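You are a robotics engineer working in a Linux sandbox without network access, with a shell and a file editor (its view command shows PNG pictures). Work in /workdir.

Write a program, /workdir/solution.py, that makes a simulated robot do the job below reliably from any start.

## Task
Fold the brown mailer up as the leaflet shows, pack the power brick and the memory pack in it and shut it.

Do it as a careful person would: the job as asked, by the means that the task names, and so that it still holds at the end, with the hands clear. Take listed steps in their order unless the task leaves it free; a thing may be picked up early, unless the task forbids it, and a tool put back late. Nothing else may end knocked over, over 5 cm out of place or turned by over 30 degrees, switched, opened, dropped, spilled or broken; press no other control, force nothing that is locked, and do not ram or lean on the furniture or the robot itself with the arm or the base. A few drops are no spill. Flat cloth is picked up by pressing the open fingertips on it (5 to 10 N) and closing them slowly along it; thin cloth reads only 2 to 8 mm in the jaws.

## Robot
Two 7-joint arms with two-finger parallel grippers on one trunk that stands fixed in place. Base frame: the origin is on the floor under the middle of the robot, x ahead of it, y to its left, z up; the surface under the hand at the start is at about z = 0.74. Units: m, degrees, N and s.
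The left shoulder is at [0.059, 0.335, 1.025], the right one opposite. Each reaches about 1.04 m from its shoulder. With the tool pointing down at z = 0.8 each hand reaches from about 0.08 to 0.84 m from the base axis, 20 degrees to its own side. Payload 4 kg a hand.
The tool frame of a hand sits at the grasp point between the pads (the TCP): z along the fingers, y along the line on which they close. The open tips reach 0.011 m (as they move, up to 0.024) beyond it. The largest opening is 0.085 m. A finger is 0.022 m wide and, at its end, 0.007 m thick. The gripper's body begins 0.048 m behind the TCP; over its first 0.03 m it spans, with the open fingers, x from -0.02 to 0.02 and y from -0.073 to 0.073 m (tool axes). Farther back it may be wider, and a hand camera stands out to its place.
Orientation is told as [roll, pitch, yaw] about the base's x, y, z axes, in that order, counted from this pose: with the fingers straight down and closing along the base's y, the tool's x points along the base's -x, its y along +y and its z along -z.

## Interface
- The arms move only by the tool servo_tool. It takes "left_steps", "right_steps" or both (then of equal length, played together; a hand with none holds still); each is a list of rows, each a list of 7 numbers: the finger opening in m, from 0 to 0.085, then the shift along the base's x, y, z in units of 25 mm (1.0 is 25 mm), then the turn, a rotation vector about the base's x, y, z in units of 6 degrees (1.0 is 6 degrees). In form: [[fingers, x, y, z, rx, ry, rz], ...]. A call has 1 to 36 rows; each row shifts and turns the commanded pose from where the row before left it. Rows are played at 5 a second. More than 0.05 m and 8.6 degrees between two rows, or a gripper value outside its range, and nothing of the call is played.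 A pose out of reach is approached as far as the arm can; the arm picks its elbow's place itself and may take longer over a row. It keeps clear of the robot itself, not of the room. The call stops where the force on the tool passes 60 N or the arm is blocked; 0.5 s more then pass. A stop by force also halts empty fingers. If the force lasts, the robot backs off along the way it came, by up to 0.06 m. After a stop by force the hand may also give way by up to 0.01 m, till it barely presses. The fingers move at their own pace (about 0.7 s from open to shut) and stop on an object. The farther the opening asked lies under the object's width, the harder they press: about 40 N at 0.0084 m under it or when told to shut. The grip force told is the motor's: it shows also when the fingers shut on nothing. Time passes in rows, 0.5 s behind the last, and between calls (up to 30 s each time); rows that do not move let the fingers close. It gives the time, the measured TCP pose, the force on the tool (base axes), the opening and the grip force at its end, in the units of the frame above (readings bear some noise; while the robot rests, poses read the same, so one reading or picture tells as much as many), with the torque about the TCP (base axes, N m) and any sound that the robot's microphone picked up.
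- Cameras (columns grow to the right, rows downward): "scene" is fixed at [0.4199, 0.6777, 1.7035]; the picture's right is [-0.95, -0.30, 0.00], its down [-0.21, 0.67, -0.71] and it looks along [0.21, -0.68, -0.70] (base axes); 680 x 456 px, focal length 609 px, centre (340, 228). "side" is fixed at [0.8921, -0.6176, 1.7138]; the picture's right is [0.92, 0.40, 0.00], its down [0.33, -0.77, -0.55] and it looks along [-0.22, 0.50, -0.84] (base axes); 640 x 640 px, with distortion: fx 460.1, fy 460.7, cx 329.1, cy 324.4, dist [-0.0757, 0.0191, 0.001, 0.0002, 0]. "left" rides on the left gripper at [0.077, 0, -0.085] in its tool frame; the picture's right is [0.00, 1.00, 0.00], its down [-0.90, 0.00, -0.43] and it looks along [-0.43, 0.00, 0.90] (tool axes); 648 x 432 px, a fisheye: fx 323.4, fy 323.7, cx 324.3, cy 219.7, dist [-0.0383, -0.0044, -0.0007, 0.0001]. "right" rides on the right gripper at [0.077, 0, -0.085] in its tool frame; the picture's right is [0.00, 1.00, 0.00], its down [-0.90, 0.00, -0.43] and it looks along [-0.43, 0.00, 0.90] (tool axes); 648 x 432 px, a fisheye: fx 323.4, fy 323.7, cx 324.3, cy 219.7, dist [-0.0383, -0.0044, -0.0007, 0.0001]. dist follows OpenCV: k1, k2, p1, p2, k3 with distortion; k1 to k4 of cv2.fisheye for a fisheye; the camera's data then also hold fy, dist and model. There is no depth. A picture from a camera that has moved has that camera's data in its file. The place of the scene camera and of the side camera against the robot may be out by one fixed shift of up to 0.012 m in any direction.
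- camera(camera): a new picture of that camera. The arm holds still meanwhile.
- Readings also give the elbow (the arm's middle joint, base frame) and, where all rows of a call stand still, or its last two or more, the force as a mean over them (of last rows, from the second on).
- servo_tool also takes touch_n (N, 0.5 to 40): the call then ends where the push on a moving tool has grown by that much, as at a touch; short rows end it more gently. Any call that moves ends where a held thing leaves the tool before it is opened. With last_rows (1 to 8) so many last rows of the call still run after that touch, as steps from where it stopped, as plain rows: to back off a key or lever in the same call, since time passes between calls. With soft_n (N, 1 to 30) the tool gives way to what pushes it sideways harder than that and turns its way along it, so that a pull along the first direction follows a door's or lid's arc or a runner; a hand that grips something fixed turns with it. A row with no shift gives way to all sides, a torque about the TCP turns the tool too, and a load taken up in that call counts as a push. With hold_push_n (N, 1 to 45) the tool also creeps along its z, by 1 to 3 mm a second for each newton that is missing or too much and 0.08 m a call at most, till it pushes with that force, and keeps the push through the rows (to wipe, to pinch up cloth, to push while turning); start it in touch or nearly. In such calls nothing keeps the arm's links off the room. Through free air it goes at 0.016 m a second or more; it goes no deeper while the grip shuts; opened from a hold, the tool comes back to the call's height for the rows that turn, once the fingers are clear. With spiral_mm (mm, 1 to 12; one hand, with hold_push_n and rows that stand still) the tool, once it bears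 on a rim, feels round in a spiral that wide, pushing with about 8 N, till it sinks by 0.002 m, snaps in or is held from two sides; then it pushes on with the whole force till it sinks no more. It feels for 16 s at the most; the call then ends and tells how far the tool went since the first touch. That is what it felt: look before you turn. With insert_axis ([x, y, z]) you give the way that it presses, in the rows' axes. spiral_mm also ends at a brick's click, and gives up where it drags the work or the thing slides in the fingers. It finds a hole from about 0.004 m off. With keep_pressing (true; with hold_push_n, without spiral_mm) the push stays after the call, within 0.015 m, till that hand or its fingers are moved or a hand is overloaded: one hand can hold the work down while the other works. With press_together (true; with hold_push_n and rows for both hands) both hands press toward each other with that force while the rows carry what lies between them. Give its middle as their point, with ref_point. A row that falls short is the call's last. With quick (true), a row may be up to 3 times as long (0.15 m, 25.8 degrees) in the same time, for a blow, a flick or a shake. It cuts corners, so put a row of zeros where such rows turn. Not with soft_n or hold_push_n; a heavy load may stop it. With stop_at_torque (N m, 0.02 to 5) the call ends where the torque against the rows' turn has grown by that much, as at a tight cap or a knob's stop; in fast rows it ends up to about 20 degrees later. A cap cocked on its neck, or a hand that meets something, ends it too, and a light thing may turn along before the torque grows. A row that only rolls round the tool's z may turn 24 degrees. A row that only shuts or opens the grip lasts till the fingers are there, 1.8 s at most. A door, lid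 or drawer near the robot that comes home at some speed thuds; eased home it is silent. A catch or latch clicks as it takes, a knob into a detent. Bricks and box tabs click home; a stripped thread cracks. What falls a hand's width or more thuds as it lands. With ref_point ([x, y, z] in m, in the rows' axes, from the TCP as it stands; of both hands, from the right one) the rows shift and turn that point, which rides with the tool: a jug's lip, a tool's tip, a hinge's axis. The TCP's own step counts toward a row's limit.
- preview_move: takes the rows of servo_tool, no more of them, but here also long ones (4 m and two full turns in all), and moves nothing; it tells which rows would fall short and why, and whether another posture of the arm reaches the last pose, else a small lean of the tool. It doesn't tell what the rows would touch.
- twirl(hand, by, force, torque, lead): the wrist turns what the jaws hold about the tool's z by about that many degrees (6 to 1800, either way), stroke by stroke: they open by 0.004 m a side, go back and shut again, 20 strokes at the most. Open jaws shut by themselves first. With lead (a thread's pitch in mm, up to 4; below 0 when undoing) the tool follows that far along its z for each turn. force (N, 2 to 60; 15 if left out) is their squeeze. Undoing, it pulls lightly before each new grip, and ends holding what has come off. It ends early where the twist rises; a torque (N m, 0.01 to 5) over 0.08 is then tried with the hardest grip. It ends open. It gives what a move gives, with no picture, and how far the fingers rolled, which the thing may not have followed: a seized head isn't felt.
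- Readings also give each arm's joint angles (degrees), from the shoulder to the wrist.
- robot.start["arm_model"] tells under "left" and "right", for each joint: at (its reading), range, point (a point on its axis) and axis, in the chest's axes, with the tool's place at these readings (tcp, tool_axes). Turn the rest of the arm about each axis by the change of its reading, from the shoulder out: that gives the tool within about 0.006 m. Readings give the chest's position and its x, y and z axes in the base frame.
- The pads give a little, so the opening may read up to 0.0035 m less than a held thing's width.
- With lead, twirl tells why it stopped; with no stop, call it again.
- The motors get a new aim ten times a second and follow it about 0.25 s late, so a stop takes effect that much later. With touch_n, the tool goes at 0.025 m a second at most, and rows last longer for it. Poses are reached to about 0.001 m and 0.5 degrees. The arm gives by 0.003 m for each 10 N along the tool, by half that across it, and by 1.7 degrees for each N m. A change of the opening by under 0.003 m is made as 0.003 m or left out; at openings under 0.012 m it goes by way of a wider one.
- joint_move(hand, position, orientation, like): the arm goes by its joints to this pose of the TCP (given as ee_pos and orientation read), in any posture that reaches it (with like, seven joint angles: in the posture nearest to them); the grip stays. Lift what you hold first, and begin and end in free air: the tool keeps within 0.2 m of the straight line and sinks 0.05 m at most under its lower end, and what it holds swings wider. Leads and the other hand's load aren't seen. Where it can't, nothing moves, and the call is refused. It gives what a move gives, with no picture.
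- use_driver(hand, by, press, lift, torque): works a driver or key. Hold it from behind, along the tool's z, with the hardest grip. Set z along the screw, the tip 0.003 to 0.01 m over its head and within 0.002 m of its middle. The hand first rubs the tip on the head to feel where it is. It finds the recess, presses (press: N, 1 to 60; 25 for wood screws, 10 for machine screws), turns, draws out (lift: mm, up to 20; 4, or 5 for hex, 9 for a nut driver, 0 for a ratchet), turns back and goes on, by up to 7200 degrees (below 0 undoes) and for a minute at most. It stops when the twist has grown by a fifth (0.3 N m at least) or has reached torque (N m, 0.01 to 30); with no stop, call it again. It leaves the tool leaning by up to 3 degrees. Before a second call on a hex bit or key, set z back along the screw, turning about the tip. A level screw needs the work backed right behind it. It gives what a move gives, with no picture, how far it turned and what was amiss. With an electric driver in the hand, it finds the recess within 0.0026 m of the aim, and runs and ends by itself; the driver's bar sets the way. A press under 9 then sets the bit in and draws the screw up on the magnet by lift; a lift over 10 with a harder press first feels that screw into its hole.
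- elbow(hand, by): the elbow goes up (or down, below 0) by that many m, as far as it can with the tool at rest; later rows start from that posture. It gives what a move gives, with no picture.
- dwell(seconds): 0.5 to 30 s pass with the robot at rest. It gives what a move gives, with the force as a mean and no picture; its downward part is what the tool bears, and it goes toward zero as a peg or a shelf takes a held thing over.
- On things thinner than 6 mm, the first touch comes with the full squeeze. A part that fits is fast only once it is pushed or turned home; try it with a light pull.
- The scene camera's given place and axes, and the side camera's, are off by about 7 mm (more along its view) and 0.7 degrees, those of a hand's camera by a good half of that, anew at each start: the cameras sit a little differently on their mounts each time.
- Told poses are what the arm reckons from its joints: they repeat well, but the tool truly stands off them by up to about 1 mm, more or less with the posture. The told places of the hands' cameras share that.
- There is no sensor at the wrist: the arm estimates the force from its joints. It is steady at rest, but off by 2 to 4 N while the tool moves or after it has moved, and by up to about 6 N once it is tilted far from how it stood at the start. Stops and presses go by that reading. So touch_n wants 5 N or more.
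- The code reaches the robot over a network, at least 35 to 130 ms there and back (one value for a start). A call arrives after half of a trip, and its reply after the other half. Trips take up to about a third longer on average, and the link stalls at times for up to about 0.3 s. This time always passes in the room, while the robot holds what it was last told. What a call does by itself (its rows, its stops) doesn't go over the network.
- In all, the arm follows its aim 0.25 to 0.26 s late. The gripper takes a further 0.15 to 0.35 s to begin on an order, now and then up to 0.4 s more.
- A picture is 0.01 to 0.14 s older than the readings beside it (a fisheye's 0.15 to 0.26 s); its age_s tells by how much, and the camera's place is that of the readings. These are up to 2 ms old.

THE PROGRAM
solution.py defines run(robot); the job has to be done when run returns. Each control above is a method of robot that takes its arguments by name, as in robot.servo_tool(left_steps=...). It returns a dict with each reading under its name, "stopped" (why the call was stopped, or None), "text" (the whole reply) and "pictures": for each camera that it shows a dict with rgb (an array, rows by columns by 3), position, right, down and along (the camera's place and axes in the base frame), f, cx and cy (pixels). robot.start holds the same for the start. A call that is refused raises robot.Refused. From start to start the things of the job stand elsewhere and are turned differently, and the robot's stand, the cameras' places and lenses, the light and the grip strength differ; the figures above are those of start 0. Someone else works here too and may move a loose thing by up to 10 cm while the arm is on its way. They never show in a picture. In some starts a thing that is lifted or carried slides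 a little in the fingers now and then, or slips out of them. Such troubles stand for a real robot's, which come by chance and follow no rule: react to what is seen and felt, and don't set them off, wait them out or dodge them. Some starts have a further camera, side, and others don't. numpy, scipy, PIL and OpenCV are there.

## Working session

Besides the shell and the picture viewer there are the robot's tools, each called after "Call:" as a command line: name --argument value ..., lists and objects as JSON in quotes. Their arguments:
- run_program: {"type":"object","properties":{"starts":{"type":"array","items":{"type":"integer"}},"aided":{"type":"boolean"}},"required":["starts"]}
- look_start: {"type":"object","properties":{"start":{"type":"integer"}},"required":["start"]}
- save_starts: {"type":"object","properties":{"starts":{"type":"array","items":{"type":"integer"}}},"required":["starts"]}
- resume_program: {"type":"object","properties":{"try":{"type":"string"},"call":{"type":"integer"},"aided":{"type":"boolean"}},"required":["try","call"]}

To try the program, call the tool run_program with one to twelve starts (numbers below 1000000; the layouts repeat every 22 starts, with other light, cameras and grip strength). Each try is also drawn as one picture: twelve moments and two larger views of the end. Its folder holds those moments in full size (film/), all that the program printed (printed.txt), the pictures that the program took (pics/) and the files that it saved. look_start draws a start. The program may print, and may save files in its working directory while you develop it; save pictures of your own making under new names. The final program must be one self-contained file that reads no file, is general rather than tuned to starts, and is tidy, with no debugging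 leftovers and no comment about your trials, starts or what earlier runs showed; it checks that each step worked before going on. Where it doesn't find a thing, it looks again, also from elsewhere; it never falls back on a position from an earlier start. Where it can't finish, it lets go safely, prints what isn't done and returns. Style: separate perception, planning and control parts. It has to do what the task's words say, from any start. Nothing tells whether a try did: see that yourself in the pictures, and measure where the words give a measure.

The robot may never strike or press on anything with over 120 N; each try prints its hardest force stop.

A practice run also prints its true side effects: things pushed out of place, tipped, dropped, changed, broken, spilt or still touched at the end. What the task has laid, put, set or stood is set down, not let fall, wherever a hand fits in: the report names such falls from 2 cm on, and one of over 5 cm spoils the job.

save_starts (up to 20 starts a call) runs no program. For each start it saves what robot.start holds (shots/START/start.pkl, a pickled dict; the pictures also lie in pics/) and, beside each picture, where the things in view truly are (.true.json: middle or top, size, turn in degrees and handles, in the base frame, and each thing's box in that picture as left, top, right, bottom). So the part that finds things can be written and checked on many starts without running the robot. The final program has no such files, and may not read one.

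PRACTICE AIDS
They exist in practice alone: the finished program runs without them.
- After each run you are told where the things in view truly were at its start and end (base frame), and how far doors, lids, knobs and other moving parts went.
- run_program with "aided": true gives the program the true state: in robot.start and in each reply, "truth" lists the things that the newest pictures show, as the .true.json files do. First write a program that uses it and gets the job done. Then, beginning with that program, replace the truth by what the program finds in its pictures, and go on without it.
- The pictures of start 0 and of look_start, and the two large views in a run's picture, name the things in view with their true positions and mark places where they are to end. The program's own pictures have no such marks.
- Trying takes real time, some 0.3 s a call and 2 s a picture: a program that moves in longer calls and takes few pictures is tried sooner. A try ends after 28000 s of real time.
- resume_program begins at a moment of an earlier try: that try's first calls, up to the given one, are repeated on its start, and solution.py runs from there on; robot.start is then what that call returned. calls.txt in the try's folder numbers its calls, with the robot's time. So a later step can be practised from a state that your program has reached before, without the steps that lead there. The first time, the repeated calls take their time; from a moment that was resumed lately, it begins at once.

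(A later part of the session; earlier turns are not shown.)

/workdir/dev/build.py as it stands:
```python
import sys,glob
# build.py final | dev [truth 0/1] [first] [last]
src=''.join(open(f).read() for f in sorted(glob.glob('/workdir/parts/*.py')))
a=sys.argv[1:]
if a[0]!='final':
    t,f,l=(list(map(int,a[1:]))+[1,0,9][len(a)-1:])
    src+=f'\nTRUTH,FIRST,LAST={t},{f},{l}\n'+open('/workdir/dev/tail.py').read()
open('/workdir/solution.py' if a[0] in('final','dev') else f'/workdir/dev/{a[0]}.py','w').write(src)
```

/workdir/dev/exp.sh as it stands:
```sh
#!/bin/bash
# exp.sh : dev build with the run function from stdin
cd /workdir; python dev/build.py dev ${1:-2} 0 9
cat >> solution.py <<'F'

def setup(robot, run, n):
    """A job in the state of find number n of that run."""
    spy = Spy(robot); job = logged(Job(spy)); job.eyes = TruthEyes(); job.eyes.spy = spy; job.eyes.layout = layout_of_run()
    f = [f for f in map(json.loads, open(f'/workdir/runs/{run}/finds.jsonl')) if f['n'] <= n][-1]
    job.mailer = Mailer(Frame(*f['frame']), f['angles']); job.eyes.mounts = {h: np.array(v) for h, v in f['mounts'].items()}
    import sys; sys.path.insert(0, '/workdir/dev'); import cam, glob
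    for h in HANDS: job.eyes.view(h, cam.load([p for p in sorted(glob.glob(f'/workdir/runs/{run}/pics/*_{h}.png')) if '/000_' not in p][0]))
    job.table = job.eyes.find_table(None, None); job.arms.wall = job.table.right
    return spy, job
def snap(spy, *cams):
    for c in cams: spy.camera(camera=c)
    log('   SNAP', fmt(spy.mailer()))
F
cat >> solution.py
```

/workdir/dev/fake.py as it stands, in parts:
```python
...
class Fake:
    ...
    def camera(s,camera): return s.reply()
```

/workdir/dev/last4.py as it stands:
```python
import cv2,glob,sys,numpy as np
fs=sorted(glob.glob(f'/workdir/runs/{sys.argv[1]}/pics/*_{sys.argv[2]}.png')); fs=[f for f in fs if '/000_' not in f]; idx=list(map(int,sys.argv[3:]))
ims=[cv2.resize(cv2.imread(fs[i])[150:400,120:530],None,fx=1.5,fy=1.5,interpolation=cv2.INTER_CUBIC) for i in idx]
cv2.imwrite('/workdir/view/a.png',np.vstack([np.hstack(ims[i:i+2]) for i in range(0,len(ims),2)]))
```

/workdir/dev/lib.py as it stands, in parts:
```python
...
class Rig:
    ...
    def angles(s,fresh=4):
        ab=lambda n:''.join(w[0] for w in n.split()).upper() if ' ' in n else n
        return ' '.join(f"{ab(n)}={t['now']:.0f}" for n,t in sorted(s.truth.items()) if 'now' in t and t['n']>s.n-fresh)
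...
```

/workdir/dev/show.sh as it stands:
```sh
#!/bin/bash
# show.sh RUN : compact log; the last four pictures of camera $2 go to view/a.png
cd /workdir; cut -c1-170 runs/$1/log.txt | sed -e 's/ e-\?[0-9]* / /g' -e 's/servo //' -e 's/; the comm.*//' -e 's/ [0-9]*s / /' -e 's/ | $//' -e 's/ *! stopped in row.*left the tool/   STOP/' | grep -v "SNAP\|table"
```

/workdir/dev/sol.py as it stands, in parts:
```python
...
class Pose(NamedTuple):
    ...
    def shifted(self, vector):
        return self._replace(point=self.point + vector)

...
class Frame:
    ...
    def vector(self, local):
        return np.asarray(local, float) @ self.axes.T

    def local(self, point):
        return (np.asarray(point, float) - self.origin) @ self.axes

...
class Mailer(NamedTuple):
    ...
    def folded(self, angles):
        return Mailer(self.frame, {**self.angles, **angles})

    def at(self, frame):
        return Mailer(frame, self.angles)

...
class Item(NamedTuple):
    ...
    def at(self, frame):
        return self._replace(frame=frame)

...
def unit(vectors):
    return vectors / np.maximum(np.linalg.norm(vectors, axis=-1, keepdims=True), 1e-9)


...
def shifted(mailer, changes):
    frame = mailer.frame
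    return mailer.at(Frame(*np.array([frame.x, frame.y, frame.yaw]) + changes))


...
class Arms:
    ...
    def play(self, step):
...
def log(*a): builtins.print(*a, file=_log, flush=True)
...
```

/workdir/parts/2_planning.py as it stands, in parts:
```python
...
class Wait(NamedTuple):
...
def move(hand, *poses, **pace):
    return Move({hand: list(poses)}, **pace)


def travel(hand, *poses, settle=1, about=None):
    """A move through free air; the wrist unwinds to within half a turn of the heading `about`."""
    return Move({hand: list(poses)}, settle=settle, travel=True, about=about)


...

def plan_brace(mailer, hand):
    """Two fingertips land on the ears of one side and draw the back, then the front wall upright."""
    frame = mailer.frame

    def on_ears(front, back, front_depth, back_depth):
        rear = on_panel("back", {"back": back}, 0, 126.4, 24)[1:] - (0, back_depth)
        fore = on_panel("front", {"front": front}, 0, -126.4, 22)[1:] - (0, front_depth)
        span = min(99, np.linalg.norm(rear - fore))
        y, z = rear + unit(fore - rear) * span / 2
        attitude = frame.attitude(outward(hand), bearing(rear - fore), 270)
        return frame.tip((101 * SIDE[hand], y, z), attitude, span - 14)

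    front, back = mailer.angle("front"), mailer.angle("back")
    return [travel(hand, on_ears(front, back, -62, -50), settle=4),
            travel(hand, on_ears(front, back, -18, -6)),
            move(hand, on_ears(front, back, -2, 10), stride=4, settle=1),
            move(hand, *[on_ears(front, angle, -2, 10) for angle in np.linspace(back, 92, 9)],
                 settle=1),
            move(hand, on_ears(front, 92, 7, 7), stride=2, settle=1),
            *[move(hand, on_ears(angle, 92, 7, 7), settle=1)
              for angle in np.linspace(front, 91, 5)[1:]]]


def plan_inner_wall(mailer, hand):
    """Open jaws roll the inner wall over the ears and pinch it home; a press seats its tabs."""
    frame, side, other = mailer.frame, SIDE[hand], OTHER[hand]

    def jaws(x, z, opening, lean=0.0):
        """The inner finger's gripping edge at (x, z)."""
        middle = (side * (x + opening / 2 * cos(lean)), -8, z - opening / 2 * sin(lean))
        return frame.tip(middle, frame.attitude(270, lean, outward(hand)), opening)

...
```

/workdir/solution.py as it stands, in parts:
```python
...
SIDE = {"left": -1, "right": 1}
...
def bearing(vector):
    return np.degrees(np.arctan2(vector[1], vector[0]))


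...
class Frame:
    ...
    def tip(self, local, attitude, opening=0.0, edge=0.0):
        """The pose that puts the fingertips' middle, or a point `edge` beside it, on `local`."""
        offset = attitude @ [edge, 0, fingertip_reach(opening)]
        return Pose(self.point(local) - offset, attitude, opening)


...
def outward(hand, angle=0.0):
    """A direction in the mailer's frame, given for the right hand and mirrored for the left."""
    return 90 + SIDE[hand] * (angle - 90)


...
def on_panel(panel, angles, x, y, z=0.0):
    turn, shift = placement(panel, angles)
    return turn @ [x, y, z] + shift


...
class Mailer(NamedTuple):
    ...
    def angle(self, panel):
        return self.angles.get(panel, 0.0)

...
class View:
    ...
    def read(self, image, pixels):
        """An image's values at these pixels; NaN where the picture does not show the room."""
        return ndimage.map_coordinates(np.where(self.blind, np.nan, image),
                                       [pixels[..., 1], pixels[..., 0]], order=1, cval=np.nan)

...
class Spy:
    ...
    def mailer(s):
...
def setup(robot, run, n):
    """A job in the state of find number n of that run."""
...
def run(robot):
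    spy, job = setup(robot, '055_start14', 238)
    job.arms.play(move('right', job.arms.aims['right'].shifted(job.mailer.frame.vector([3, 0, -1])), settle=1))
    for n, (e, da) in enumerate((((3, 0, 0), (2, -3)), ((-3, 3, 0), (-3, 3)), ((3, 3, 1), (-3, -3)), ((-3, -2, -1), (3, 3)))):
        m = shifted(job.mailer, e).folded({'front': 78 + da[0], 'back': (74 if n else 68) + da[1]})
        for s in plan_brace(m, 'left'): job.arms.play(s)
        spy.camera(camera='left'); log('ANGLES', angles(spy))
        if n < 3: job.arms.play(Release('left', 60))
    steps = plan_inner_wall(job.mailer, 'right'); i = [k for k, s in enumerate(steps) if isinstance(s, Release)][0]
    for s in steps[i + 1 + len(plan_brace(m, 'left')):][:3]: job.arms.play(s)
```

Call:
resume_program --try "055_start14" --call 238 --aided true

```text
start 14: the program ran to its end; ended at 708 s after 56 calls; force stops 0; side effects: mailer left front ear is still touched; mailer right side is still touched; mailer right inner is still touched; picture: runs/060_start14/film.png
truly, at the start (base frame, m): brown mailer middle [0.557, 0.087, 0.741], turned -69.0 degrees; power brick middle [0.634, 0.39, 0.752], turned -59.0 degrees; brown mailer inside top [0.561, 0.088, 0.743], turned -69.0 degrees; memory pack middle [0.699, -0.349, 0.749], turned 80.0 degrees; brown mailer left wall top middle [0.493, 0.249, 0.741], turned to 0.0 degrees (shut 90.0, open 0.0); brown mailer left outer wall middle [0.507, 0.215, 0.741], turned to 0.0 degrees (shut 90.0, open 0.0); brown mailer left inner wall middle [0.48, 0.284, 0.741], turned to 0.0 degrees (shut 90.0, open 0.0); brown mailer left back ear middle [0.598, 0.24, 0.741], turned to 0.0 degrees (shut 90.0, open 0.0); brown mailer right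 front ear middle [0.516, -0.067, 0.741], turned to -0.0 degrees (shut 90.0, open 0.0); brown mailer right inner wall middle [0.634, -0.11, 0.741], turned to 0.0 degrees (shut 90.0, open 0.0); brown mailer left front ear middle [0.423, 0.171, 0.741], turned to -0.0 degrees (shut 90.0, open 0.0); brown mailer right wall top middle [0.621, -0.076, 0.741], turned to 0.0 degrees (shut 90.0, open 0.0); brown mailer right outer wall middle [0.607, -0.041, 0.741], turned to 0.0 degrees (shut 90.0, open 0.0); brown mailer left lid wing middle [0.691, 0.265, 0.741], turned to 0.0 degrees (shut 90.0, open 0.0); brown mailer back wall middle [0.646, 0.121, 0.741], turned to -0.0 degrees (shut 90.0, open 0.0); brown mailer front wall middle [0.468, 0.052, 0.741], turned to 0.0 degrees (shut 90.0, open 0.0)
truly, at the end (base frame, m): brown mailer middle [0.558, 0.061, 0.742], turned -94.0 degrees; power brick middle [0.723, 0.421, 0.752], turned 53.0 degrees; brown mailer inside top [0.562, 0.061, 0.744], turned -94.0 degrees; memory pack middle [0.699, -0.349, 0.749], turned 80.0 degrees; brown mailer right outer wall middle [0.552, -0.042, 0.777], turned to 90.1 degrees (shut 90.0, open 0.0); brown mailer right inner wall middle [0.552, -0.035, 0.78], turned to 112.7 degrees (shut 90.0, open 0.0); brown mailer right front ear middle [0.519, -0.036, 0.775], turned to 89.6 degrees (shut 90.0, open 0.0); brown mailer right wall top middle [0.552, -0.038, 0.812], turned to 67.3 degrees (shut 90.0, open 0.0); brown mailer right back ear middle [0.59, -0.041, 0.779], turned to 89.6 degrees (shut 90.0, open 0.0); brown mailer left front ear middle [0.531, 0.163, 0.774], turned to 91.1 degrees (shut 90.0, open 0.0); brown mailer left outer wall middle [0.566, 0.189, 0.765], turned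 to 44.4 degrees (shut 90.0, open 0.0); brown mailer left wall top middle [0.568, 0.216, 0.791], turned to 1.1 degrees (shut 90.0, open 0.0); brown mailer left back ear middle [0.602, 0.16, 0.777], turned to 88.7 degrees (shut 90.0, open 0.0); brown mailer left inner wall middle [0.569, 0.241, 0.818], turned to 1.1 degrees (shut 90.0, open 0.0); brown mailer front wall middle [0.498, 0.065, 0.776], turned to 91.2 degrees (shut 90.0, open 0.0); brown mailer left lid wing middle [0.644, 0.175, 0.869], turned to -1.3 degrees (shut 90.0, open 0.0)
truly, parts that move: brown mailer left wall top turns from 90 (shut) to 0 (open) degrees: 0 at the start, 0 to 1.3 on the way, 1.1 at the end; brown mailer left outer wall turns from 90 (shut) to 0 (open) degrees: 0 at the start, 0 to 46.4 on the way, 44.4 at the end; brown mailer left inner wall turns from 90 (shut) to 0 (open) degrees: 0 at the start, 0 to 1.3 on the way, 1.1 at the end; brown mailer left back ear turns from 90 (shut) to 0 (open) degrees: 0 at the start, 0 to 91.5 on the way, 88.7 at the end; brown mailer right front ear turns from 90 (shut) to 0 (open) degrees: -0 at the start, -0 to 104.6 on the way, 89.6 at the end; brown mailer right inner wall turns from 90 (shut) to 0 (open) degrees: 0 at the start, 0 to 112.7 on the way, 112.7 at the end; brown mailer left front ear turns from 90 (shut) to 0 (open) degrees: -0 at the start, -0 to 91.3 on the way, 91.1 at the end; brown mailer right wall top turns from 90 (shut) to 0 (open) degrees: 0 at the start, 0 to 67.3 on the way, 67.3 at the end
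```

```bash
cd /workdir && dev/show.sh 060_start14 | grep -v "L[346](.*,\(1[0-9][0-9]\|79\|8[0-9]\))" ; python dev/last4.py 060_start14 left -4 -3 -2 -1
```

```text
[1] R2(94,-8,80) f[-2,-1,3] g57 | (549.6,60.0,-89.2) front=78 LFE=89 LBE=88 LO=46 RFE=96 RBE=101 RO=91 RT=52 RI=22
[4] L5(-98,23,70) f[0,2,7] g87 | LBE=89
[5] L10(-99,2,73) f[-1,1,12] g76 | (548.2,59.0,-88.3) back=85 RFE=94 RBE=92 RO=90 RT=54 RI=22
[6] L3(-99,-1,67) f[-1,0,10] g73 | (548.4,59.0,-88.1) back=88 LBE=90 RFE=93 RBE=90 RT=56 RI=21
[7] L2(-98,2,67) f[-1,0,9] g69 | LFE=90 RFE=90
[8] L2(-98,3,66) f[0,-2,11] g66
[9] L2(-99,5,67) f[0,-2,1] g61 | back=87 RI=20
   STOP
[10] L2(-99,5,66) f[-1,-2,11] g62 | back=88 RI=19
[11] L2(-98,5,65) f[0,-2,11] g60 | (548.4,59.2,-88.1) back=89
ANGLES {'front': 83.5, 'back': 88.0}
   STOP
[14] L1(-98,5,85) f[0,-1,-2] g59 | RT=56
[15] L2(-98,5,126) f[1,0,-2] g59
[18] L5(-101,1,71) f[0,-1,9] g86 | (550.0,60.7,-89.0)
[19] L10(-101,-12,71) f[0,0,9] g81
[20] L3(-101,-12,66) f[0,0,7] g79
[21] L2(-101,-10,66) f[0,0,8] g72
[22] L2(-101,-8,65) f[2,1,7] g68 | LFE=88
[23] L2(-101,-6,65) f[1,0,1] g63
   STOP
[24] L2(-101,-6,65) f[0,-1,11] g64 | RT=55
[25] L2(-101,-5,64) f[1,-2,12] g59 | LFE=89
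ANGLES {'front': 91.3, 'back': 88.7}
   STOP
[28] L1(-101,-5,84) f[1,0,0] g58
[29] L2(-101,-5,125) f[1,0,0] g58
[30] L5(-101,7,126) f[0,-1,0] g85 | (551.0,61.3,-90.0) RT=54 RI=18
[32] L5(-98,1,71) f[0,-1,7] g86 | (555.0,64.0,-93.0)
[33] L10(-96,-22,66) f[-1,-1,5] g81 | LBE=92
[34] L3(-96,-23,64) f[0,-1,7] g79 | LBE=90
[35] L2(-96,-20,65) f[0,0,4] g72 | LBE=89
   STOP
[36] L2(-96,-20,64) f[2,-1,8] g73 | RT=53
[37] L2(-96,-18,64) f[1,-3,9] g69
[38] L2(-96,-17,65) f[1,-1,1] g63
   STOP
[39] L2(-96,-16,65) f[1,-4,9] g64 | RT=52
[40] L2(-96,-18,66) f[1,-5,13] g61 | (556.7,64.0,-94.0) RI=17
ANGLES {'front': 90.5, 'back': 80.8}
[43] L2(-97,-18,125) f[0,0,-1] g60 | RT=53
[46] L5(-92,-14,67) f[0,-1,4] g86 | LBE=90 RT=53
[47] L10(-91,-26,65) f[1,-2,2] g73 | LBE=89 RT=52
[48] L3(-91,-25,63) f[1,-1,6] g71 | (556.6,64.0,-93.6) front=89 LFE=91
[49] L2(-91,-24,62) f[0,-2,5] g70 | front=92
[50] L2(-91,-22,64) f[1,-1,7] g67
[51] L2(-91,-21,64) f[0,-2,9] g64
[52] L2(-91,-20,65) f[1,-3,12] g61 | (556.8,64.0,-93.9)
ANGLES {'front': 90.7, 'back': 80.7}
[54] R15(94,-8,21) f[-1,-2,3] g36 | front=91 RT=67 RI=92
[55] R3(96,-8,13) f[-1,-3,-1] g33 | RI=97
[56] R13(100,-7,13) f[-6,0,-1] g10 | (558.3,61.0,-93.6) RI=113
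```

```bash
cd /workdir && python - <<'E'
s=open('parts/2_planning.py').read()
old=s[s.index('def plan_brace(mailer, hand):'):s.index('def plan_inner_wall')]
new='''def plan_brace(mailer, hand):
    """Two fingertips land on the slopes of one side's ears and draw front and back wall upright."""
    frame = mailer.frame

    def on_ears(front, back, depth):
        rear = on_panel("back", {"back": back}, 0, 123, 39)[1:]
        fore = on_panel("front", {"front": front}, 0, -123, 39)[1:]
        y, z = (rear + fore) / 2
        attitude = frame.attitude(outward(hand), bearing(rear - fore), 270)
        opening = min(85, np.linalg.norm(rear - fore) - 14)
        return frame.tip((101 * SIDE[hand], y, z - depth), attitude, opening)

    start = (mailer.angle("front"), mailer.angle("back"))
    return [travel(hand, on_ears(*start, -50), settle=4), travel(hand, on_ears(*start, -6)),
            move(hand, on_ears(*start, 8), stride=5, settle=2),
            *[move(hand, on_ears(*walls, 8), settle=1)
              for walls in np.linspace(start, (91, 91), 7)[1:]]]


'''
open('parts/2_planning.py','w').write(s.replace(old,new))
E
sed -n '/^def angles/,$p' solution.py > /tmp/e2.py; dev/exp.sh < /tmp/e2.py
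```

```text
(no output)
```

Call:
resume_program --try "055_start14" --call 238 --aided true

```text
start 14: the program ran to its end; ended at 709 s after 52 calls; force stops 0; side effects: mailer left front ear is still touched; mailer left back ear is still touched; mailer right side is still touched; mailer right inner is still touched; picture: runs/061_start14/film.png
truly, at the start (base frame, m): brown mailer middle [0.557, 0.087, 0.741], turned -69.0 degrees; power brick middle [0.634, 0.39, 0.752], turned -59.0 degrees; brown mailer inside top [0.561, 0.088, 0.743], turned -69.0 degrees; memory pack middle [0.699, -0.349, 0.749], turned 80.0 degrees; brown mailer left wall top middle [0.493, 0.249, 0.741], turned to 0.0 degrees (shut 90.0, open 0.0); brown mailer left outer wall middle [0.507, 0.215, 0.741], turned to 0.0 degrees (shut 90.0, open 0.0); brown mailer left inner wall middle [0.48, 0.284, 0.741], turned to 0.0 degrees (shut 90.0, open 0.0); brown mailer left back ear middle [0.598, 0.24, 0.741], turned to 0.0 degrees (shut 90.0, open 0.0); brown mailer right front ear middle [0.516, -0.067, 0.741], turned to -0.0 degrees (shut 90.0, open 0.0); brown mailer right inner wall middle [0.634, -0.11, 0.741], turned to 0.0 degrees (shut 90.0, open 0.0); brown mailer left front ear middle [0.423, 0.171, 0.741], turned to -0.0 degrees (shut 90.0, open 0.0); brown mailer right wall top middle [0.621, -0.076, 0.741], turned to 0.0 degrees (shut 90.0, open 0.0); brown mailer right outer wall middle [0.607, -0.041, 0.741], turned to 0.0 degrees (shut 90.0, open 0.0); brown mailer left lid wing middle [0.691, 0.265, 0.741], turned to 0.0 degrees (shut 90.0, open 0.0); brown mailer back wall middle [0.646, 0.121, 0.741], turned to -0.0 degrees (shut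 90.0, open 0.0); brown mailer front wall middle [0.468, 0.052, 0.741], turned to 0.0 degrees (shut 90.0, open 0.0)
truly, at the end (base frame, m): brown mailer middle [0.551, 0.059, 0.742], turned -89.0 degrees; power brick middle [0.723, 0.421, 0.752], turned 53.0 degrees; brown mailer inside top [0.555, 0.059, 0.743], turned -89.0 degrees; memory pack middle [0.699, -0.349, 0.749], turned 80.0 degrees; brown mailer right inner wall middle [0.553, -0.038, 0.778], turned to 109.9 degrees (shut 90.0, open 0.0); brown mailer right outer wall middle [0.553, -0.044, 0.776], turned to 90.0 degrees (shut 90.0, open 0.0); brown mailer right front ear middle [0.52, -0.042, 0.774], turned to 89.6 degrees (shut 90.0, open 0.0); brown mailer right wall top middle [0.553, -0.041, 0.811], turned to 70.3 degrees (shut 90.0, open 0.0); brown mailer right back ear middle [0.587, -0.04, 0.775], turned to 89.6 degrees (shut 90.0, open 0.0); brown mailer left front ear middle [0.515, 0.16, 0.774], turned to 87.6 degrees (shut 90.0, open 0.0); brown mailer left back ear middle [0.582, 0.162, 0.775], turned to 86.0 degrees (shut 90.0, open 0.0); brown mailer left wall top middle [0.547, 0.213, 0.792], turned to 1.1 degrees (shut 90.0, open 0.0); brown mailer left outer wall middle [0.547, 0.187, 0.766], turned to 45.2 degrees (shut 90.0, open 0.0); brown mailer left inner wall middle [0.546, 0.238, 0.819], turned to 1.1 degrees (shut 90.0, open 0.0); brown mailer left lid wing middle [0.613, 0.178, 0.87], turned to -1.1 degrees (shut 90.0, open 0.0); brown mailer front wall middle [0.49, 0.058, 0.775], turned to 91.1 degrees (shut 90.0, open 0.0)
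truly, parts that move: brown mailer left wall top turns from 90 (shut) to 0 (open) degrees: 0 at the start, 0 to 1.3 on the way, 1.1 at the end; brown mailer left outer wall turns from 90 (shut) to 0 (open) degrees: 0 at the start, 0 to 46.4 on the way, 45.2 at the end; brown mailer left inner wall turns from 90 (shut) to 0 (open) degrees: 0 at the start, 0 to 1.3 on the way, 1.1 at the end; brown mailer left back ear turns from 90 (shut) to 0 (open) degrees: 0 at the start, 0 to 90.8 on the way, 86 at the end; brown mailer right front ear turns from 90 (shut) to 0 (open) degrees: -0 at the start, -0 to 104.6 on the way, 89.6 at the end; brown mailer right inner wall turns from 90 (shut) to 0 (open) degrees: 0 at the start, 0 to 109.9 on the way, 109.9 at the end; brown mailer left front ear turns from 90 (shut) to 0 (open) degrees: -0 at the start, -0 to 89.7 on the way, 87.6 at the end; brown mailer right wall top turns from 90 (shut) to 0 (open) degrees: 0 at the start, 0 to 98.1 on the way, 70.3 at the end
```

```bash
cd /workdir && dev/show.sh 061_start14 | grep -v "L[123456](.*,\(1[0-9][0-9]\|7[6-9]\|8[0-9]\))" | sed -e 's/ [LR][FB]E=[0-9]*//g' -e 's/ R[TI]=[0-9]*\( \|$\)/ /g' -e 's/^\[[0-9]*\] //' -e 's/ | *$//' | tr '\n' ' ' | sed 's/}/}\n/g'; python dev/last4.py 061_start14 left -4 -3 -2 -1
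```

```text
R2(94,-8,80) f[-2,-1,3] g57 | (549.6,60.0,-89.2) front=78 LO=46 RO=91 RI=22 L5(-98,14,68) f[0,-1,8] g73 | (549.7,60.0,-89.2) back=68 L2(-98,11,68) f[1,-2,2] g65 | back=72 RO=90 RI=22    STOP L2(-98,11,66) f[1,-1,7] g66 | back=76  L2(-98,9,63) f[1,0,4] g57 | back=84 L2(-98,8,61) f[1,0,6] g48 | back=88 L2(-98,5,60) f[0,-1,6] g43 L2(-98,4,58) f[0,-1,6] g33 | back=90 L2(-98,3,58) f[-1,-1,8] g27 ANGLES {'front': 86.8, 'back': 88.2}
 L5(-102,-4,67) f[0,-2,6] g64 L2(-102,-4,64) f[0,-1,6] g55 L2(-102,-3,63) f[0,-1,5] g50 L2(-102,-4,64) f[0,-2,8] g44 L2(-102,-6,63) f[0,-5,11] g40 L2(-102,-7,63) f[0,-6,14] g36 L2(-101,-3,59) f[1,-1,9] g29 ANGLES {'front': 90.1, 'back': 81.4}
 L5(-101,4,68) f[0,0,7] g71 L2(-101,3,66) f[2,0,6] g61 L2(-101,4,65) f[2,0,5] g56 L2(-101,3,64) f[0,1,6] g49 L2(-101,3,63) f[1,2,8] g40 L2(-102,2,61) f[0,0,8] g36 L2(-101,1,59) f[0,-1,8] g29 ANGLES {'front': 83.4, 'back': 88.2}
 L3(-97,-2,75) f[0,-1,0] g56 L5(-97,2,65) f[0,-1,7] g56 L2(-97,1,64) f[1,-1,7] g51 L2(-97,0,63) f[1,-2,6] g45 L2(-97,-0,62) f[0,-2,7] g41 L2(-97,0,61) f[0,-1,7] g37 L2(-97,-0,60) f[0,0,7] g31 L2(-96,-0,59) f[0,0,8] g28 ANGLES {'front': 89.6, 'back': 88.7}
 R15(89,-9,20) f[-3,-2,4] g36 | (549.8,60.0,-88.9) front=91 RO=89 RI=54 R3(91,-9,14) f[-1,-2,0] g33 R13(101,-10,13) f[-2,-1,1] g9 | (550.3,60.4,-88.6) LO=45 RO=90 RI=110    STOP R5(101,-10,13) f[-2,-2,2] g9 | (550.6,59.4,-88.6) 
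```

View /workdir/view/a.png

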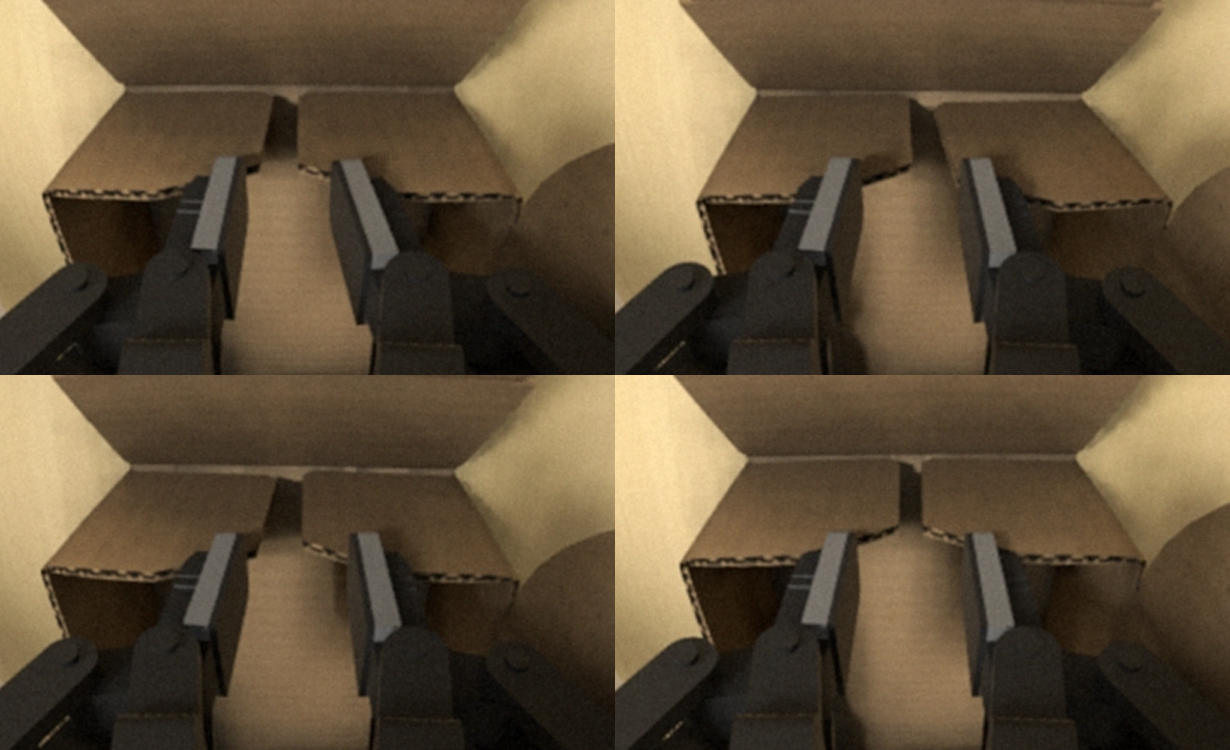

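```bash
cd /workdir && python - <<'E'
s=open('parts/2_planning.py').read()
old=s[s.index('def plan_brace(mailer, hand):'):s.index('def plan_inner_wall')]
new='''def plan_brace(mailer, hand):
    """Two fingertips land on one side's ears and draw the back, then the front wall upright."""
    frame = mailer.frame

    def on_ears(front, back, front_depth, back_depth):
        rear = on_panel("back", {"back": back}, 0, 126.4, 23)[1:] - (0, back_depth)
        fore = on_panel("front", {"front": front}, 0, -126.4, 16)[1:] - (0, front_depth)
        span = min(99, np.linalg.norm(rear - fore))
        y, z = rear + unit(fore - rear) * span / 2
        attitude = frame.attitude(outward(hand), bearing(rear - fore), 270)
        return frame.tip((101 * SIDE[hand], y, z), attitude, span - 14)

    front, back = mailer.angle("front"), mailer.angle("back")
    return [travel(hand, on_ears(front, back, -50, -50), settle=4),
            travel(hand, on_ears(front, back, -12, -6)),
            move(hand, on_ears(front, back, 4, 11), stride=4, settle=1),
            move(hand, *[on_ears(front, angle, 4, 11) for angle in np.linspace(back, 92, 9)],
                 settle=1),
            move(hand, on_ears(front, 92, 11, 11), stride=2, settle=1),
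            *[move(hand, on_ears(angle, 92, 11, 11), settle=1)
              for angle in np.linspace(front, 92, 5)[1:]]]


'''
open('parts/2_planning.py','w').write(s.replace(old,new))
s=open('/tmp/e2.py').read()
s=s.replace("m = shifted(job.mailer, e).folded({'front': 78 + da[0], 'back': (74 if n else 68) + da[1]})","spy.camera(camera='left'); a = angles(spy) if n else {'front': 78, 'back': 68}; log('REST', a)\n        job.mailer = job.mailer.at(shifted(spy.mailer(), (-0.6, -2.2, 0)).frame); m = shifted(job.mailer, e).folded({'front': a['front'] + da[0], 'back': a['back'] + 1.5 * (n > 0) + da[1]})")
open('/tmp/e2.py','w').write(s)
E
dev/exp.sh < /tmp/e2.py
```

```text
(no output)
```

Call:
resume_program --try "055_start14" --call 238 --aided true

```text
start 14: the program ran to its end; ended at 713 s after 60 calls; force stops 0; side effects: mailer left front ear is still touched; mailer left back ear is still touched; mailer right side is still touched; mailer right inner is still touched; mailer left dust is still touched; picture: runs/062_start14/film.png
truly, at the start (base frame, m): brown mailer middle [0.557, 0.087, 0.741], turned -69.0 degrees; power brick middle [0.634, 0.39, 0.752], turned -59.0 degrees; brown mailer inside top [0.561, 0.088, 0.743], turned -69.0 degrees; memory pack middle [0.699, -0.349, 0.749], turned 80.0 degrees; brown mailer left wall top middle [0.493, 0.249, 0.741], turned to 0.0 degrees (shut 90.0, open 0.0); brown mailer left outer wall middle [0.507, 0.215, 0.741], turned to 0.0 degrees (shut 90.0, open 0.0); brown mailer left inner wall middle [0.48, 0.284, 0.741], turned to 0.0 degrees (shut 90.0, open 0.0); brown mailer left back ear middle [0.598, 0.24, 0.741], turned to 0.0 degrees (shut 90.0, open 0.0); brown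 mailer right front ear middle [0.516, -0.067, 0.741], turned to -0.0 degrees (shut 90.0, open 0.0); brown mailer right inner wall middle [0.634, -0.11, 0.741], turned to 0.0 degrees (shut 90.0, open 0.0); brown mailer left front ear middle [0.423, 0.171, 0.741], turned to -0.0 degrees (shut 90.0, open 0.0); brown mailer right wall top middle [0.621, -0.076, 0.741], turned to 0.0 degrees (shut 90.0, open 0.0); brown mailer right outer wall middle [0.607, -0.041, 0.741], turned to 0.0 degrees (shut 90.0, open 0.0); brown mailer left lid wing middle [0.691, 0.265, 0.741], turned to 0.0 degrees (shut 90.0, open 0.0); brown mailer back wall middle [0.646, 0.121, 0.741], turned to -0.0 degrees (shut 90.0, open 0.0); brown mailer front wall middle [0.468, 0.052, 0.741], turned to 0.0 degrees (shut 90.0, open 0.0)
truly, at the end (base frame, m): brown mailer middle [0.553, 0.058, 0.742], turned -90.0 degrees; power brick middle [0.723, 0.421, 0.752], turned 53.0 degrees; brown mailer inside top [0.557, 0.058, 0.743], turned -90.0 degrees; memory pack middle [0.699, -0.349, 0.749], turned 80.0 degrees; brown mailer right outer wall middle [0.552, -0.045, 0.776], turned to 90.0 degrees (shut 90.0, open 0.0); brown mailer right inner wall middle [0.552, -0.039, 0.779], turned to 110.9 degrees (shut 90.0, open 0.0); brown mailer right front ear middle [0.519, -0.042, 0.774], turned to 89.6 degrees (shut 90.0, open 0.0); brown mailer right wall top middle [0.552, -0.042, 0.811], turned to 69.2 degrees (shut 90.0, open 0.0); brown mailer right back ear middle [0.585, -0.042, 0.774], turned to 89.6 degrees (shut 90.0, open 0.0); brown mailer left front ear middle [0.52, 0.158, 0.774], turned to 90.0 degrees (shut 90.0, open 0.0); brown mailer left back ear middle [0.586, 0.157, 0.774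], turned to 90.3 degrees (shut 90.0, open 0.0); brown mailer left outer wall middle [0.553, 0.185, 0.766], turned to 45.1 degrees (shut 90.0, open 0.0); brown mailer left wall top middle [0.554, 0.212, 0.792], turned to 1.1 degrees (shut 90.0, open 0.0); brown mailer left inner wall middle [0.554, 0.236, 0.819], turned to 1.2 degrees (shut 90.0, open 0.0); brown mailer left lid wing middle [0.617, 0.175, 0.87], turned to -1.5 degrees (shut 90.0, open 0.0); brown mailer front wall middle [0.492, 0.058, 0.775], turned to 91.2 degrees (shut 90.0, open 0.0)
truly, parts that move: brown mailer left wall top turns from 90 (shut) to 0 (open) degrees: 0 at the start, 0 to 1.3 on the way, 1.1 at the end; brown mailer left outer wall turns from 90 (shut) to 0 (open) degrees: 0 at the start, 0 to 46.4 on the way, 45.1 at the end; brown mailer left inner wall turns from 90 (shut) to 0 (open) degrees: 0 at the start, 0 to 1.3 on the way, 1.2 at the end; brown mailer left back ear turns from 90 (shut) to 0 (open) degrees: 0 at the start, 0 to 90.7 on the way, 90.3 at the end; brown mailer right front ear turns from 90 (shut) to 0 (open) degrees: -0 at the start, -0 to 104.6 on the way, 89.6 at the end; brown mailer right inner wall turns from 90 (shut) to 0 (open) degrees: 0 at the start, 0 to 110.9 on the way, 110.9 at the end; brown mailer left front ear turns from 90 (shut) to 0 (open) degrees: -0 at the start, -0 to 90 on the way, 90 at the end; brown mailer right wall top turns from 90 (shut) to 0 (open) degrees: 0 at the start, 0 to 69.5 on the way, 69.2 at the end
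```

```bash
cd /workdir && dev/show.sh 062_start14 | grep -v "L[123456](.*,\(1[0-9][0-9]\|7[6-9]\|8[0-9]\))" | sed -e 's/ [LR][FB]E=[0-9]*//g' -e 's/ R[TI]=[0-9]*\( \|$\)/ /g' -e 's/^\[[0-9]*\] //' -e 's/ | *$//' | tr '\n' ' ' | sed 's/}/}\n/g'; python dev/last4.py 062_start14 left -7 -5 -3 -1
```

```text
R2(94,-8,80) f[-2,-1,3] g57 | (549.6,60.0,-89.2) front=78 LO=46 RO=91 RI=22 REST {'front': 78, 'back': 68}
 L6(-98,25,68) f[0,2,8] g87 | (549.7,60.0,-89.2) back=68 L10(-99,4,70) f[0,2,13] g82 | (546.3,58.7,-87.0) LW=-2 RI=22 L3(-99,4,67) f[-1,0,16] g81 | RI=21 L2(-99,6,66) f[0,-1,16] g76 | RO=90 L2(-98,8,67) f[0,-2,2] g71 | (546.3,59.0,-87.0)    STOP L2(-98,7,66) f[0,-1,19] g73 | (546.0,59.0,-87.0) LW=-2  L2(-98,10,65) f[0,-2,18] g69 L2(-98,11,66) f[0,-1,3] g64    STOP L2(-98,12,65) f[0,-1,19] g66 ANGLES {'front': 81.9, 'back': 82.8}
 REST {'front': 82.2, 'back': 80.7}
 L6(-102,-7,67) f[0,-2,10] g87 L10(-102,-12,66) f[0,-1,10] g82 L3(-102,-11,63) f[0,1,12] g79 L2(-102,-10,64) f[-1,-1,12] g77 | RW=-2 L2(-102,-11,64) f[0,-1,5] g73    STOP L2(-102,-13,61) f[-1,-6,15] g76 L2(-101,-14,59) f[-1,-4,11] g72 | (548.3,58.7,-88.0) L2(-101,-15,57) f[-1,-4,10] g66 | (549.3,58.7,-89.0) ANGLES {'front': 89.0, 'back': 91.0}
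 L3(-101,-16,74) f[1,0,-1] g65    STOP REST {'front': 78.9, 'back': 80.9}
 L6(-101,5,68) f[0,-3,9] g86 | (549.7,59.0,-89.0)  L10(-100,-7,68) f[-1,1,12] g86 L3(-100,-7,65) f[-2,-1,16] g83 L2(-100,-6,65) f[-1,-2,14] g80 L2(-100,-4,65) f[-1,-2,14] g76 L2(-100,-2,66) f[0,-2,14] g79 L2(-100,-6,65) f[-1,-1,4] g66 | (552.3,58.0,-90.0) RI=18    STOP L2(-100,-9,63) f[0,-7,18] g68 ANGLES {'front': 91.1, 'back': 85.5}
    STOP REST {'front': 81.0, 'back': 80.5}
 L6(-96,-3,67) f[0,-2,9] g84 L10(-96,-8,67) f[1,-1,11] g75 L3(-96,-7,64) f[0,-2,12] g76 L2(-96,-6,64) f[-1,-2,11] g74 L2(-96,-5,64) f[0,-3,12] g71 L2(-96,-4,64) f[2,-2,12] g69 | RW=-2 L2(-96,-4,63) f[-1,-3,14] g66 ANGLES {'front': 91.1, 'back': 88.9}
 R15(90,-8,21) f[-2,-1,2] g36 | (552.6,57.9,-90.2) front=91 RI=85 R3(91,-9,15) f[-2,-2,0] g33 | RI=90 R13(100,-8,13) f[-3,0,0] g9 | (552.6,57.7,-90.3) RI=111 
```

```bash
cd /workdir && python - <<'E'
s=open('parts/2_planning.py').read()
old=s[s.index('def plan_brace(mailer, hand):'):s.index('def plan_inner_wall')]
new='''def plan_brace(mailer, hand):
    """Two fingertips land on the ears of one side and draw front and back wall upright.

    The first pull eases the folds, so that the second can land on the ears' level parts.
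    """
    frame = mailer.frame

    def on_ears(walls, inset, depth):
        rear = on_panel("back", {"back": walls[1]}, 0, 126.4, inset)[1:]
        fore = on_panel("front", {"front": walls[0]}, 0, -126.4, inset)[1:]
        y, z = (rear + fore) / 2
        attitude = frame.attitude(outward(hand), bearing(rear - fore), 270)
        opening = min(85, np.linalg.norm(rear - fore) - 14)
        return frame.tip((101 * SIDE[hand], y, z - depth), attitude, opening)

    def pull(start, inset):
        return [travel(hand, on_ears(start, inset, -12), settle=4),
                move(hand, on_ears(start, inset, 11), stride=6, settle=2),
                *[move(hand, on_ears(walls, inset, 11), settle=1)
                  for walls in np.linspace(start, (91, 91), 6)[1:]]]

    start = (mailer.angle("front"), mailer.angle("back"))
    return [travel(hand, on_ears(start, 29, -50)), *pull(start, 29), Wait(5),
            move(hand, on_ears((91, 91), 29, -15), stride=8), *pull((80, 80), 23)]


'''
open('parts/2_planning.py','w').write(s.replace(old,new))
E
dev/exp.sh <<'E'
def angles(spy):
    M = spy.mailer(); out = []
    for w, sg in (('front', -1), ('back', 1)):
        p = M.frame.local(np.array(spy.truth[f'left {w} ear']['centre']) * 1000)
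        out.append(round(float(90 - np.degrees((sg * p[1] - 33.0) / 34)) + 1.5 * (sg > 0)))
    return out
def run(robot):
    spy, job = setup(robot, '055_start14', 238)
    job.arms.play(move('right', job.arms.aims['right'].shifted(job.mailer.frame.vector([3, 0, -1])), settle=1))
    steps = plan_brace(job.mailer, 'left')
    for s in steps[:9]: job.arms.play(s)
    spy.camera(camera='left'); log('FIRST', angles(spy))
    for e in ((2.5, 0, 0), (-2.5, -2, 0), (0, 0, 0), (1.5, 2, 0), (-1.5, 2, 0), (3.5, 0, 0), (-3.5, 0, 0)):
        steps = plan_brace(shifted(spy.mailer(), e), 'left')
        for s in steps[9:11]: job.arms.play(s)
        spy.camera(camera='left'); log('REST', angles(spy))
        for s in steps[11:]: job.arms.play(s)
        spy.camera(camera='left'); log('ANGLES', e, angles(spy))
    steps = plan_inner_wall(job.mailer, 'right'); i = [k for k, s in enumerate(steps) if isinstance(s, Release)][0]
    for s in steps[i + 1 + len(plan_brace(job.mailer, 'left')):]: job.arms.play(s)
E
```

```text
(no output)
```

Call:
resume_program --try "055_start14" --call 238 --aided true

```text
start 14: the program ran to its end; ended at 766 s after 102 calls; force stops 0; side effects: none; picture: runs/063_start14/film.png
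truly, at the start (base frame, m): brown mailer middle [0.557, 0.087, 0.741], turned -69.0 degrees; power brick middle [0.634, 0.39, 0.752], turned -59.0 degrees; brown mailer inside top [0.561, 0.088, 0.743], turned -69.0 degrees; memory pack middle [0.699, -0.349, 0.749], turned 80.0 degrees; brown mailer left wall top middle [0.493, 0.249, 0.741], turned to 0.0 degrees (shut 90.0, open 0.0); brown mailer left outer wall middle [0.507, 0.215, 0.741], turned to 0.0 degrees (shut 90.0, open 0.0); brown mailer left inner wall middle [0.48, 0.284, 0.741], turned to 0.0 degrees (shut 90.0, open 0.0); brown mailer left back ear middle [0.598, 0.24, 0.741], turned to 0.0 degrees (shut 90.0, open 0.0); brown mailer right front ear middle [0.516, -0.067, 0.741], turned to -0.0 degrees (shut 90.0, open 0.0); brown mailer right inner wall middle [0.634, -0.11, 0.741], turned to 0.0 degrees (shut 90.0, open 0.0); brown mailer left front ear middle [0.423, 0.171, 0.741], turned to -0.0 degrees (shut 90.0, open 0.0); brown mailer right wall top middle [0.621, -0.076, 0.741], turned to 0.0 degrees (shut 90.0, open 0.0); brown mailer right outer wall middle [0.607, -0.041, 0.741], turned to 0.0 degrees (shut 90.0, open 0.0); brown mailer left lid wing middle [0.691, 0.265, 0.741], turned to 0.0 degrees (shut 90.0, open 0.0); brown mailer back wall middle [0.646, 0.121, 0.741], turned to -0.0 degrees (shut 90.0, open 0.0); brown mailer front wall middle [0.468, 0.052, 0.741], turned to 0.0 degrees (shut 90.0, open 0.0)
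truly, at the end (base frame, m): brown mailer middle [0.552, 0.059, 0.741], turned -89.0 degrees; power brick middle [0.723, 0.421, 0.752], turned 53.0 degrees; brown mailer inside top [0.556, 0.059, 0.743], turned -89.0 degrees; memory pack middle [0.699, -0.349, 0.749], turned 80.0 degrees; brown mailer right inner wall middle [0.553, -0.056, 0.817], turned to 62.2 degrees (shut 90.0, open 0.0); brown mailer right wall top middle [0.554, -0.086, 0.799], turned to 38.9 degrees (shut 90.0, open 0.0); brown mailer right lid wing middle [0.648, -0.057, 0.866], turned to -1.4 degrees (shut 90.0, open 0.0); brown mailer right front ear middle [0.513, -0.043, 0.779], turned to 86.0 degrees (shut 90.0, open 0.0); brown mailer right back ear middle [0.596, -0.042, 0.78], turned to 85.4 degrees (shut 90.0, open 0.0); brown mailer right outer wall middle [0.554, -0.065, 0.768], turned to 51.9 degrees (shut 90.0, open 0.0); brown mailer left lid wing middle [0.645, 0.178, 0.866], turned to -1.4 degrees (shut 90.0, open 0.0); brown mailer lid middle [0.646, 0.06, 0.865], turned to -0.9 degrees (shut 90.0, open 0.0); brown mailer left inner wall middle [0.55, 0.239, 0.818], turned to 1.1 degrees (shut 90.0, open 0.0); brown mailer tuck flap middle [0.669, 0.061, 0.953], turned to 0.8 degrees (shut 90.0, open 0.0); brown mailer front wall middle [0.484, 0.058, 0.775], turned to 79.0 degrees (shut 90.0, open 0.0); brown mailer left wall top middle [0.55, 0.213, 0.792], turned to 1.1 degrees (shut 90.0, open 0.0)
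truly, parts that move: brown mailer left wall top turns from 90 (shut) to 0 (open) degrees: 0 at the start, 0 to 1.3 on the way, 1.1 at the end; brown mailer left outer wall turns from 90 (shut) to 0 (open) degrees: 0 at the start, 0 to 46.4 on the way, 44.4 at the end; brown mailer left inner wall turns from 90 (shut) to 0 (open) degrees: 0 at the start, 0 to 1.3 on the way, 1.1 at the end; brown mailer left back ear turns from 90 (shut) to 0 (open) degrees: 0 at the start, 0 to 91.4 on the way, 88.5 at the end; brown mailer right front ear turns from 90 (shut) to 0 (open) degrees: -0 at the start, -0 to 104.6 on the way, 86 at the end; brown mailer right inner wall turns from 90 (shut) to 0 (open) degrees: 0 at the start, 0 to 111.3 on the way, 62.2 at the end; brown mailer left front ear turns from 90 (shut) to 0 (open) degrees: -0 at the start, -0 to 91 on the way, 86.6 at the end; brown mailer right wall top turns from 90 (shut) to 0 (open) degrees: 0 at the start, 0 to 68.9 on the way, 38.9 at the end
```

```bash
cd /workdir && dev/show.sh 063_start14 | awk '/^FIRST|^ANGLES/{print prev, "stops", n, $0; n=0} /^REST/{printf "%s ", $0; n=0} /STOP/{n++} /^\[.*L2/{prev=$2" "$3" "$4} /\] R[0-9]/{print}'
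```

```text
[1] R2(94,-8,80) f[-2,-1,4] g57 | (549.6,60.0,-89.2) front=78 LFE=89 LBE=88 LO=46 RFE=97 RBE=102 RO=92 RT=52 RI=21
L2(-98,1,59) f[0,-2,6] g51 stops  FIRST [88, 90]
REST [80, 81] L2(-99,7,64) f[0,-3,15] g60 stops 0 ANGLES (2.5, 0, 0) [90, 90]
REST [80, 81] L2(-98,-2,64) f[-2,-5,17] g60 stops 0 ANGLES (-2.5, -2, 0) [90, 91]
REST [81, 82] L2(-100,2,64) f[-1,-3,15] g61 stops 0 ANGLES (0, 0, 0) [92, 90]
REST [81, 83] L2(-102,5,65) f[-1,-4,18] g60 stops 1 ANGLES (1.5, 2, 0) [91, 90]
REST [81, 82] L2(-102,-1,64) f[0,-4,14] g62 stops 0 ANGLES (-1.5, 2, 0) [91, 91]
REST [81, 82] L2(-100,8,65) f[-1,-2,18] g60 stops 1 ANGLES (3.5, 0, 0) [82, 87]
REST [81, 82] L2(-100,-4,64) f[1,-4,16] g59 stops 0 ANGLES (-3.5, 0, 0) [91, 91]
[91] R15(90,-9,21) f[-1,-2,3] g36 | (550.3,61.0,-89.2) front=91 RT=68 RI=86
[92] R3(93,-10,14) f[-2,0,3] g33 | RT=69 RI=92
[93] R13(101,-9,13) f[-4,-1,0] g9 | (550.6,61.0,-89.2) LBE=90 RI=111
[94] R5(100,-9,14) f[-1,1,0] g30 | (550.6,60.7,-89.2) RT=66 RI=103
[95] R3(102,-11,99) f[-3,0,-2] g30 | (551.7,59.0,-89.0) LBE=89 RFE=89 RBE=89 RO=85 RT=47 RI=75 tilt1
[96] R4(98,-11,89) f[0,-2,2] g0 | RI=73
[97] R2(99,-10,76) f[0,-2,0] g0 | LO=45 RI=72
[98] R8(94,-10,69) f[-2,-3,18] g0 | (552.0,59.0,-89.0) RO=84 RT=59 RI=69
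[99] R2(98,-12,130) f[-1,-3,-2] g0 | (552.1,58.9,-89.0) front=92 lid=-4 LO=44 RT=39 RI=62
```

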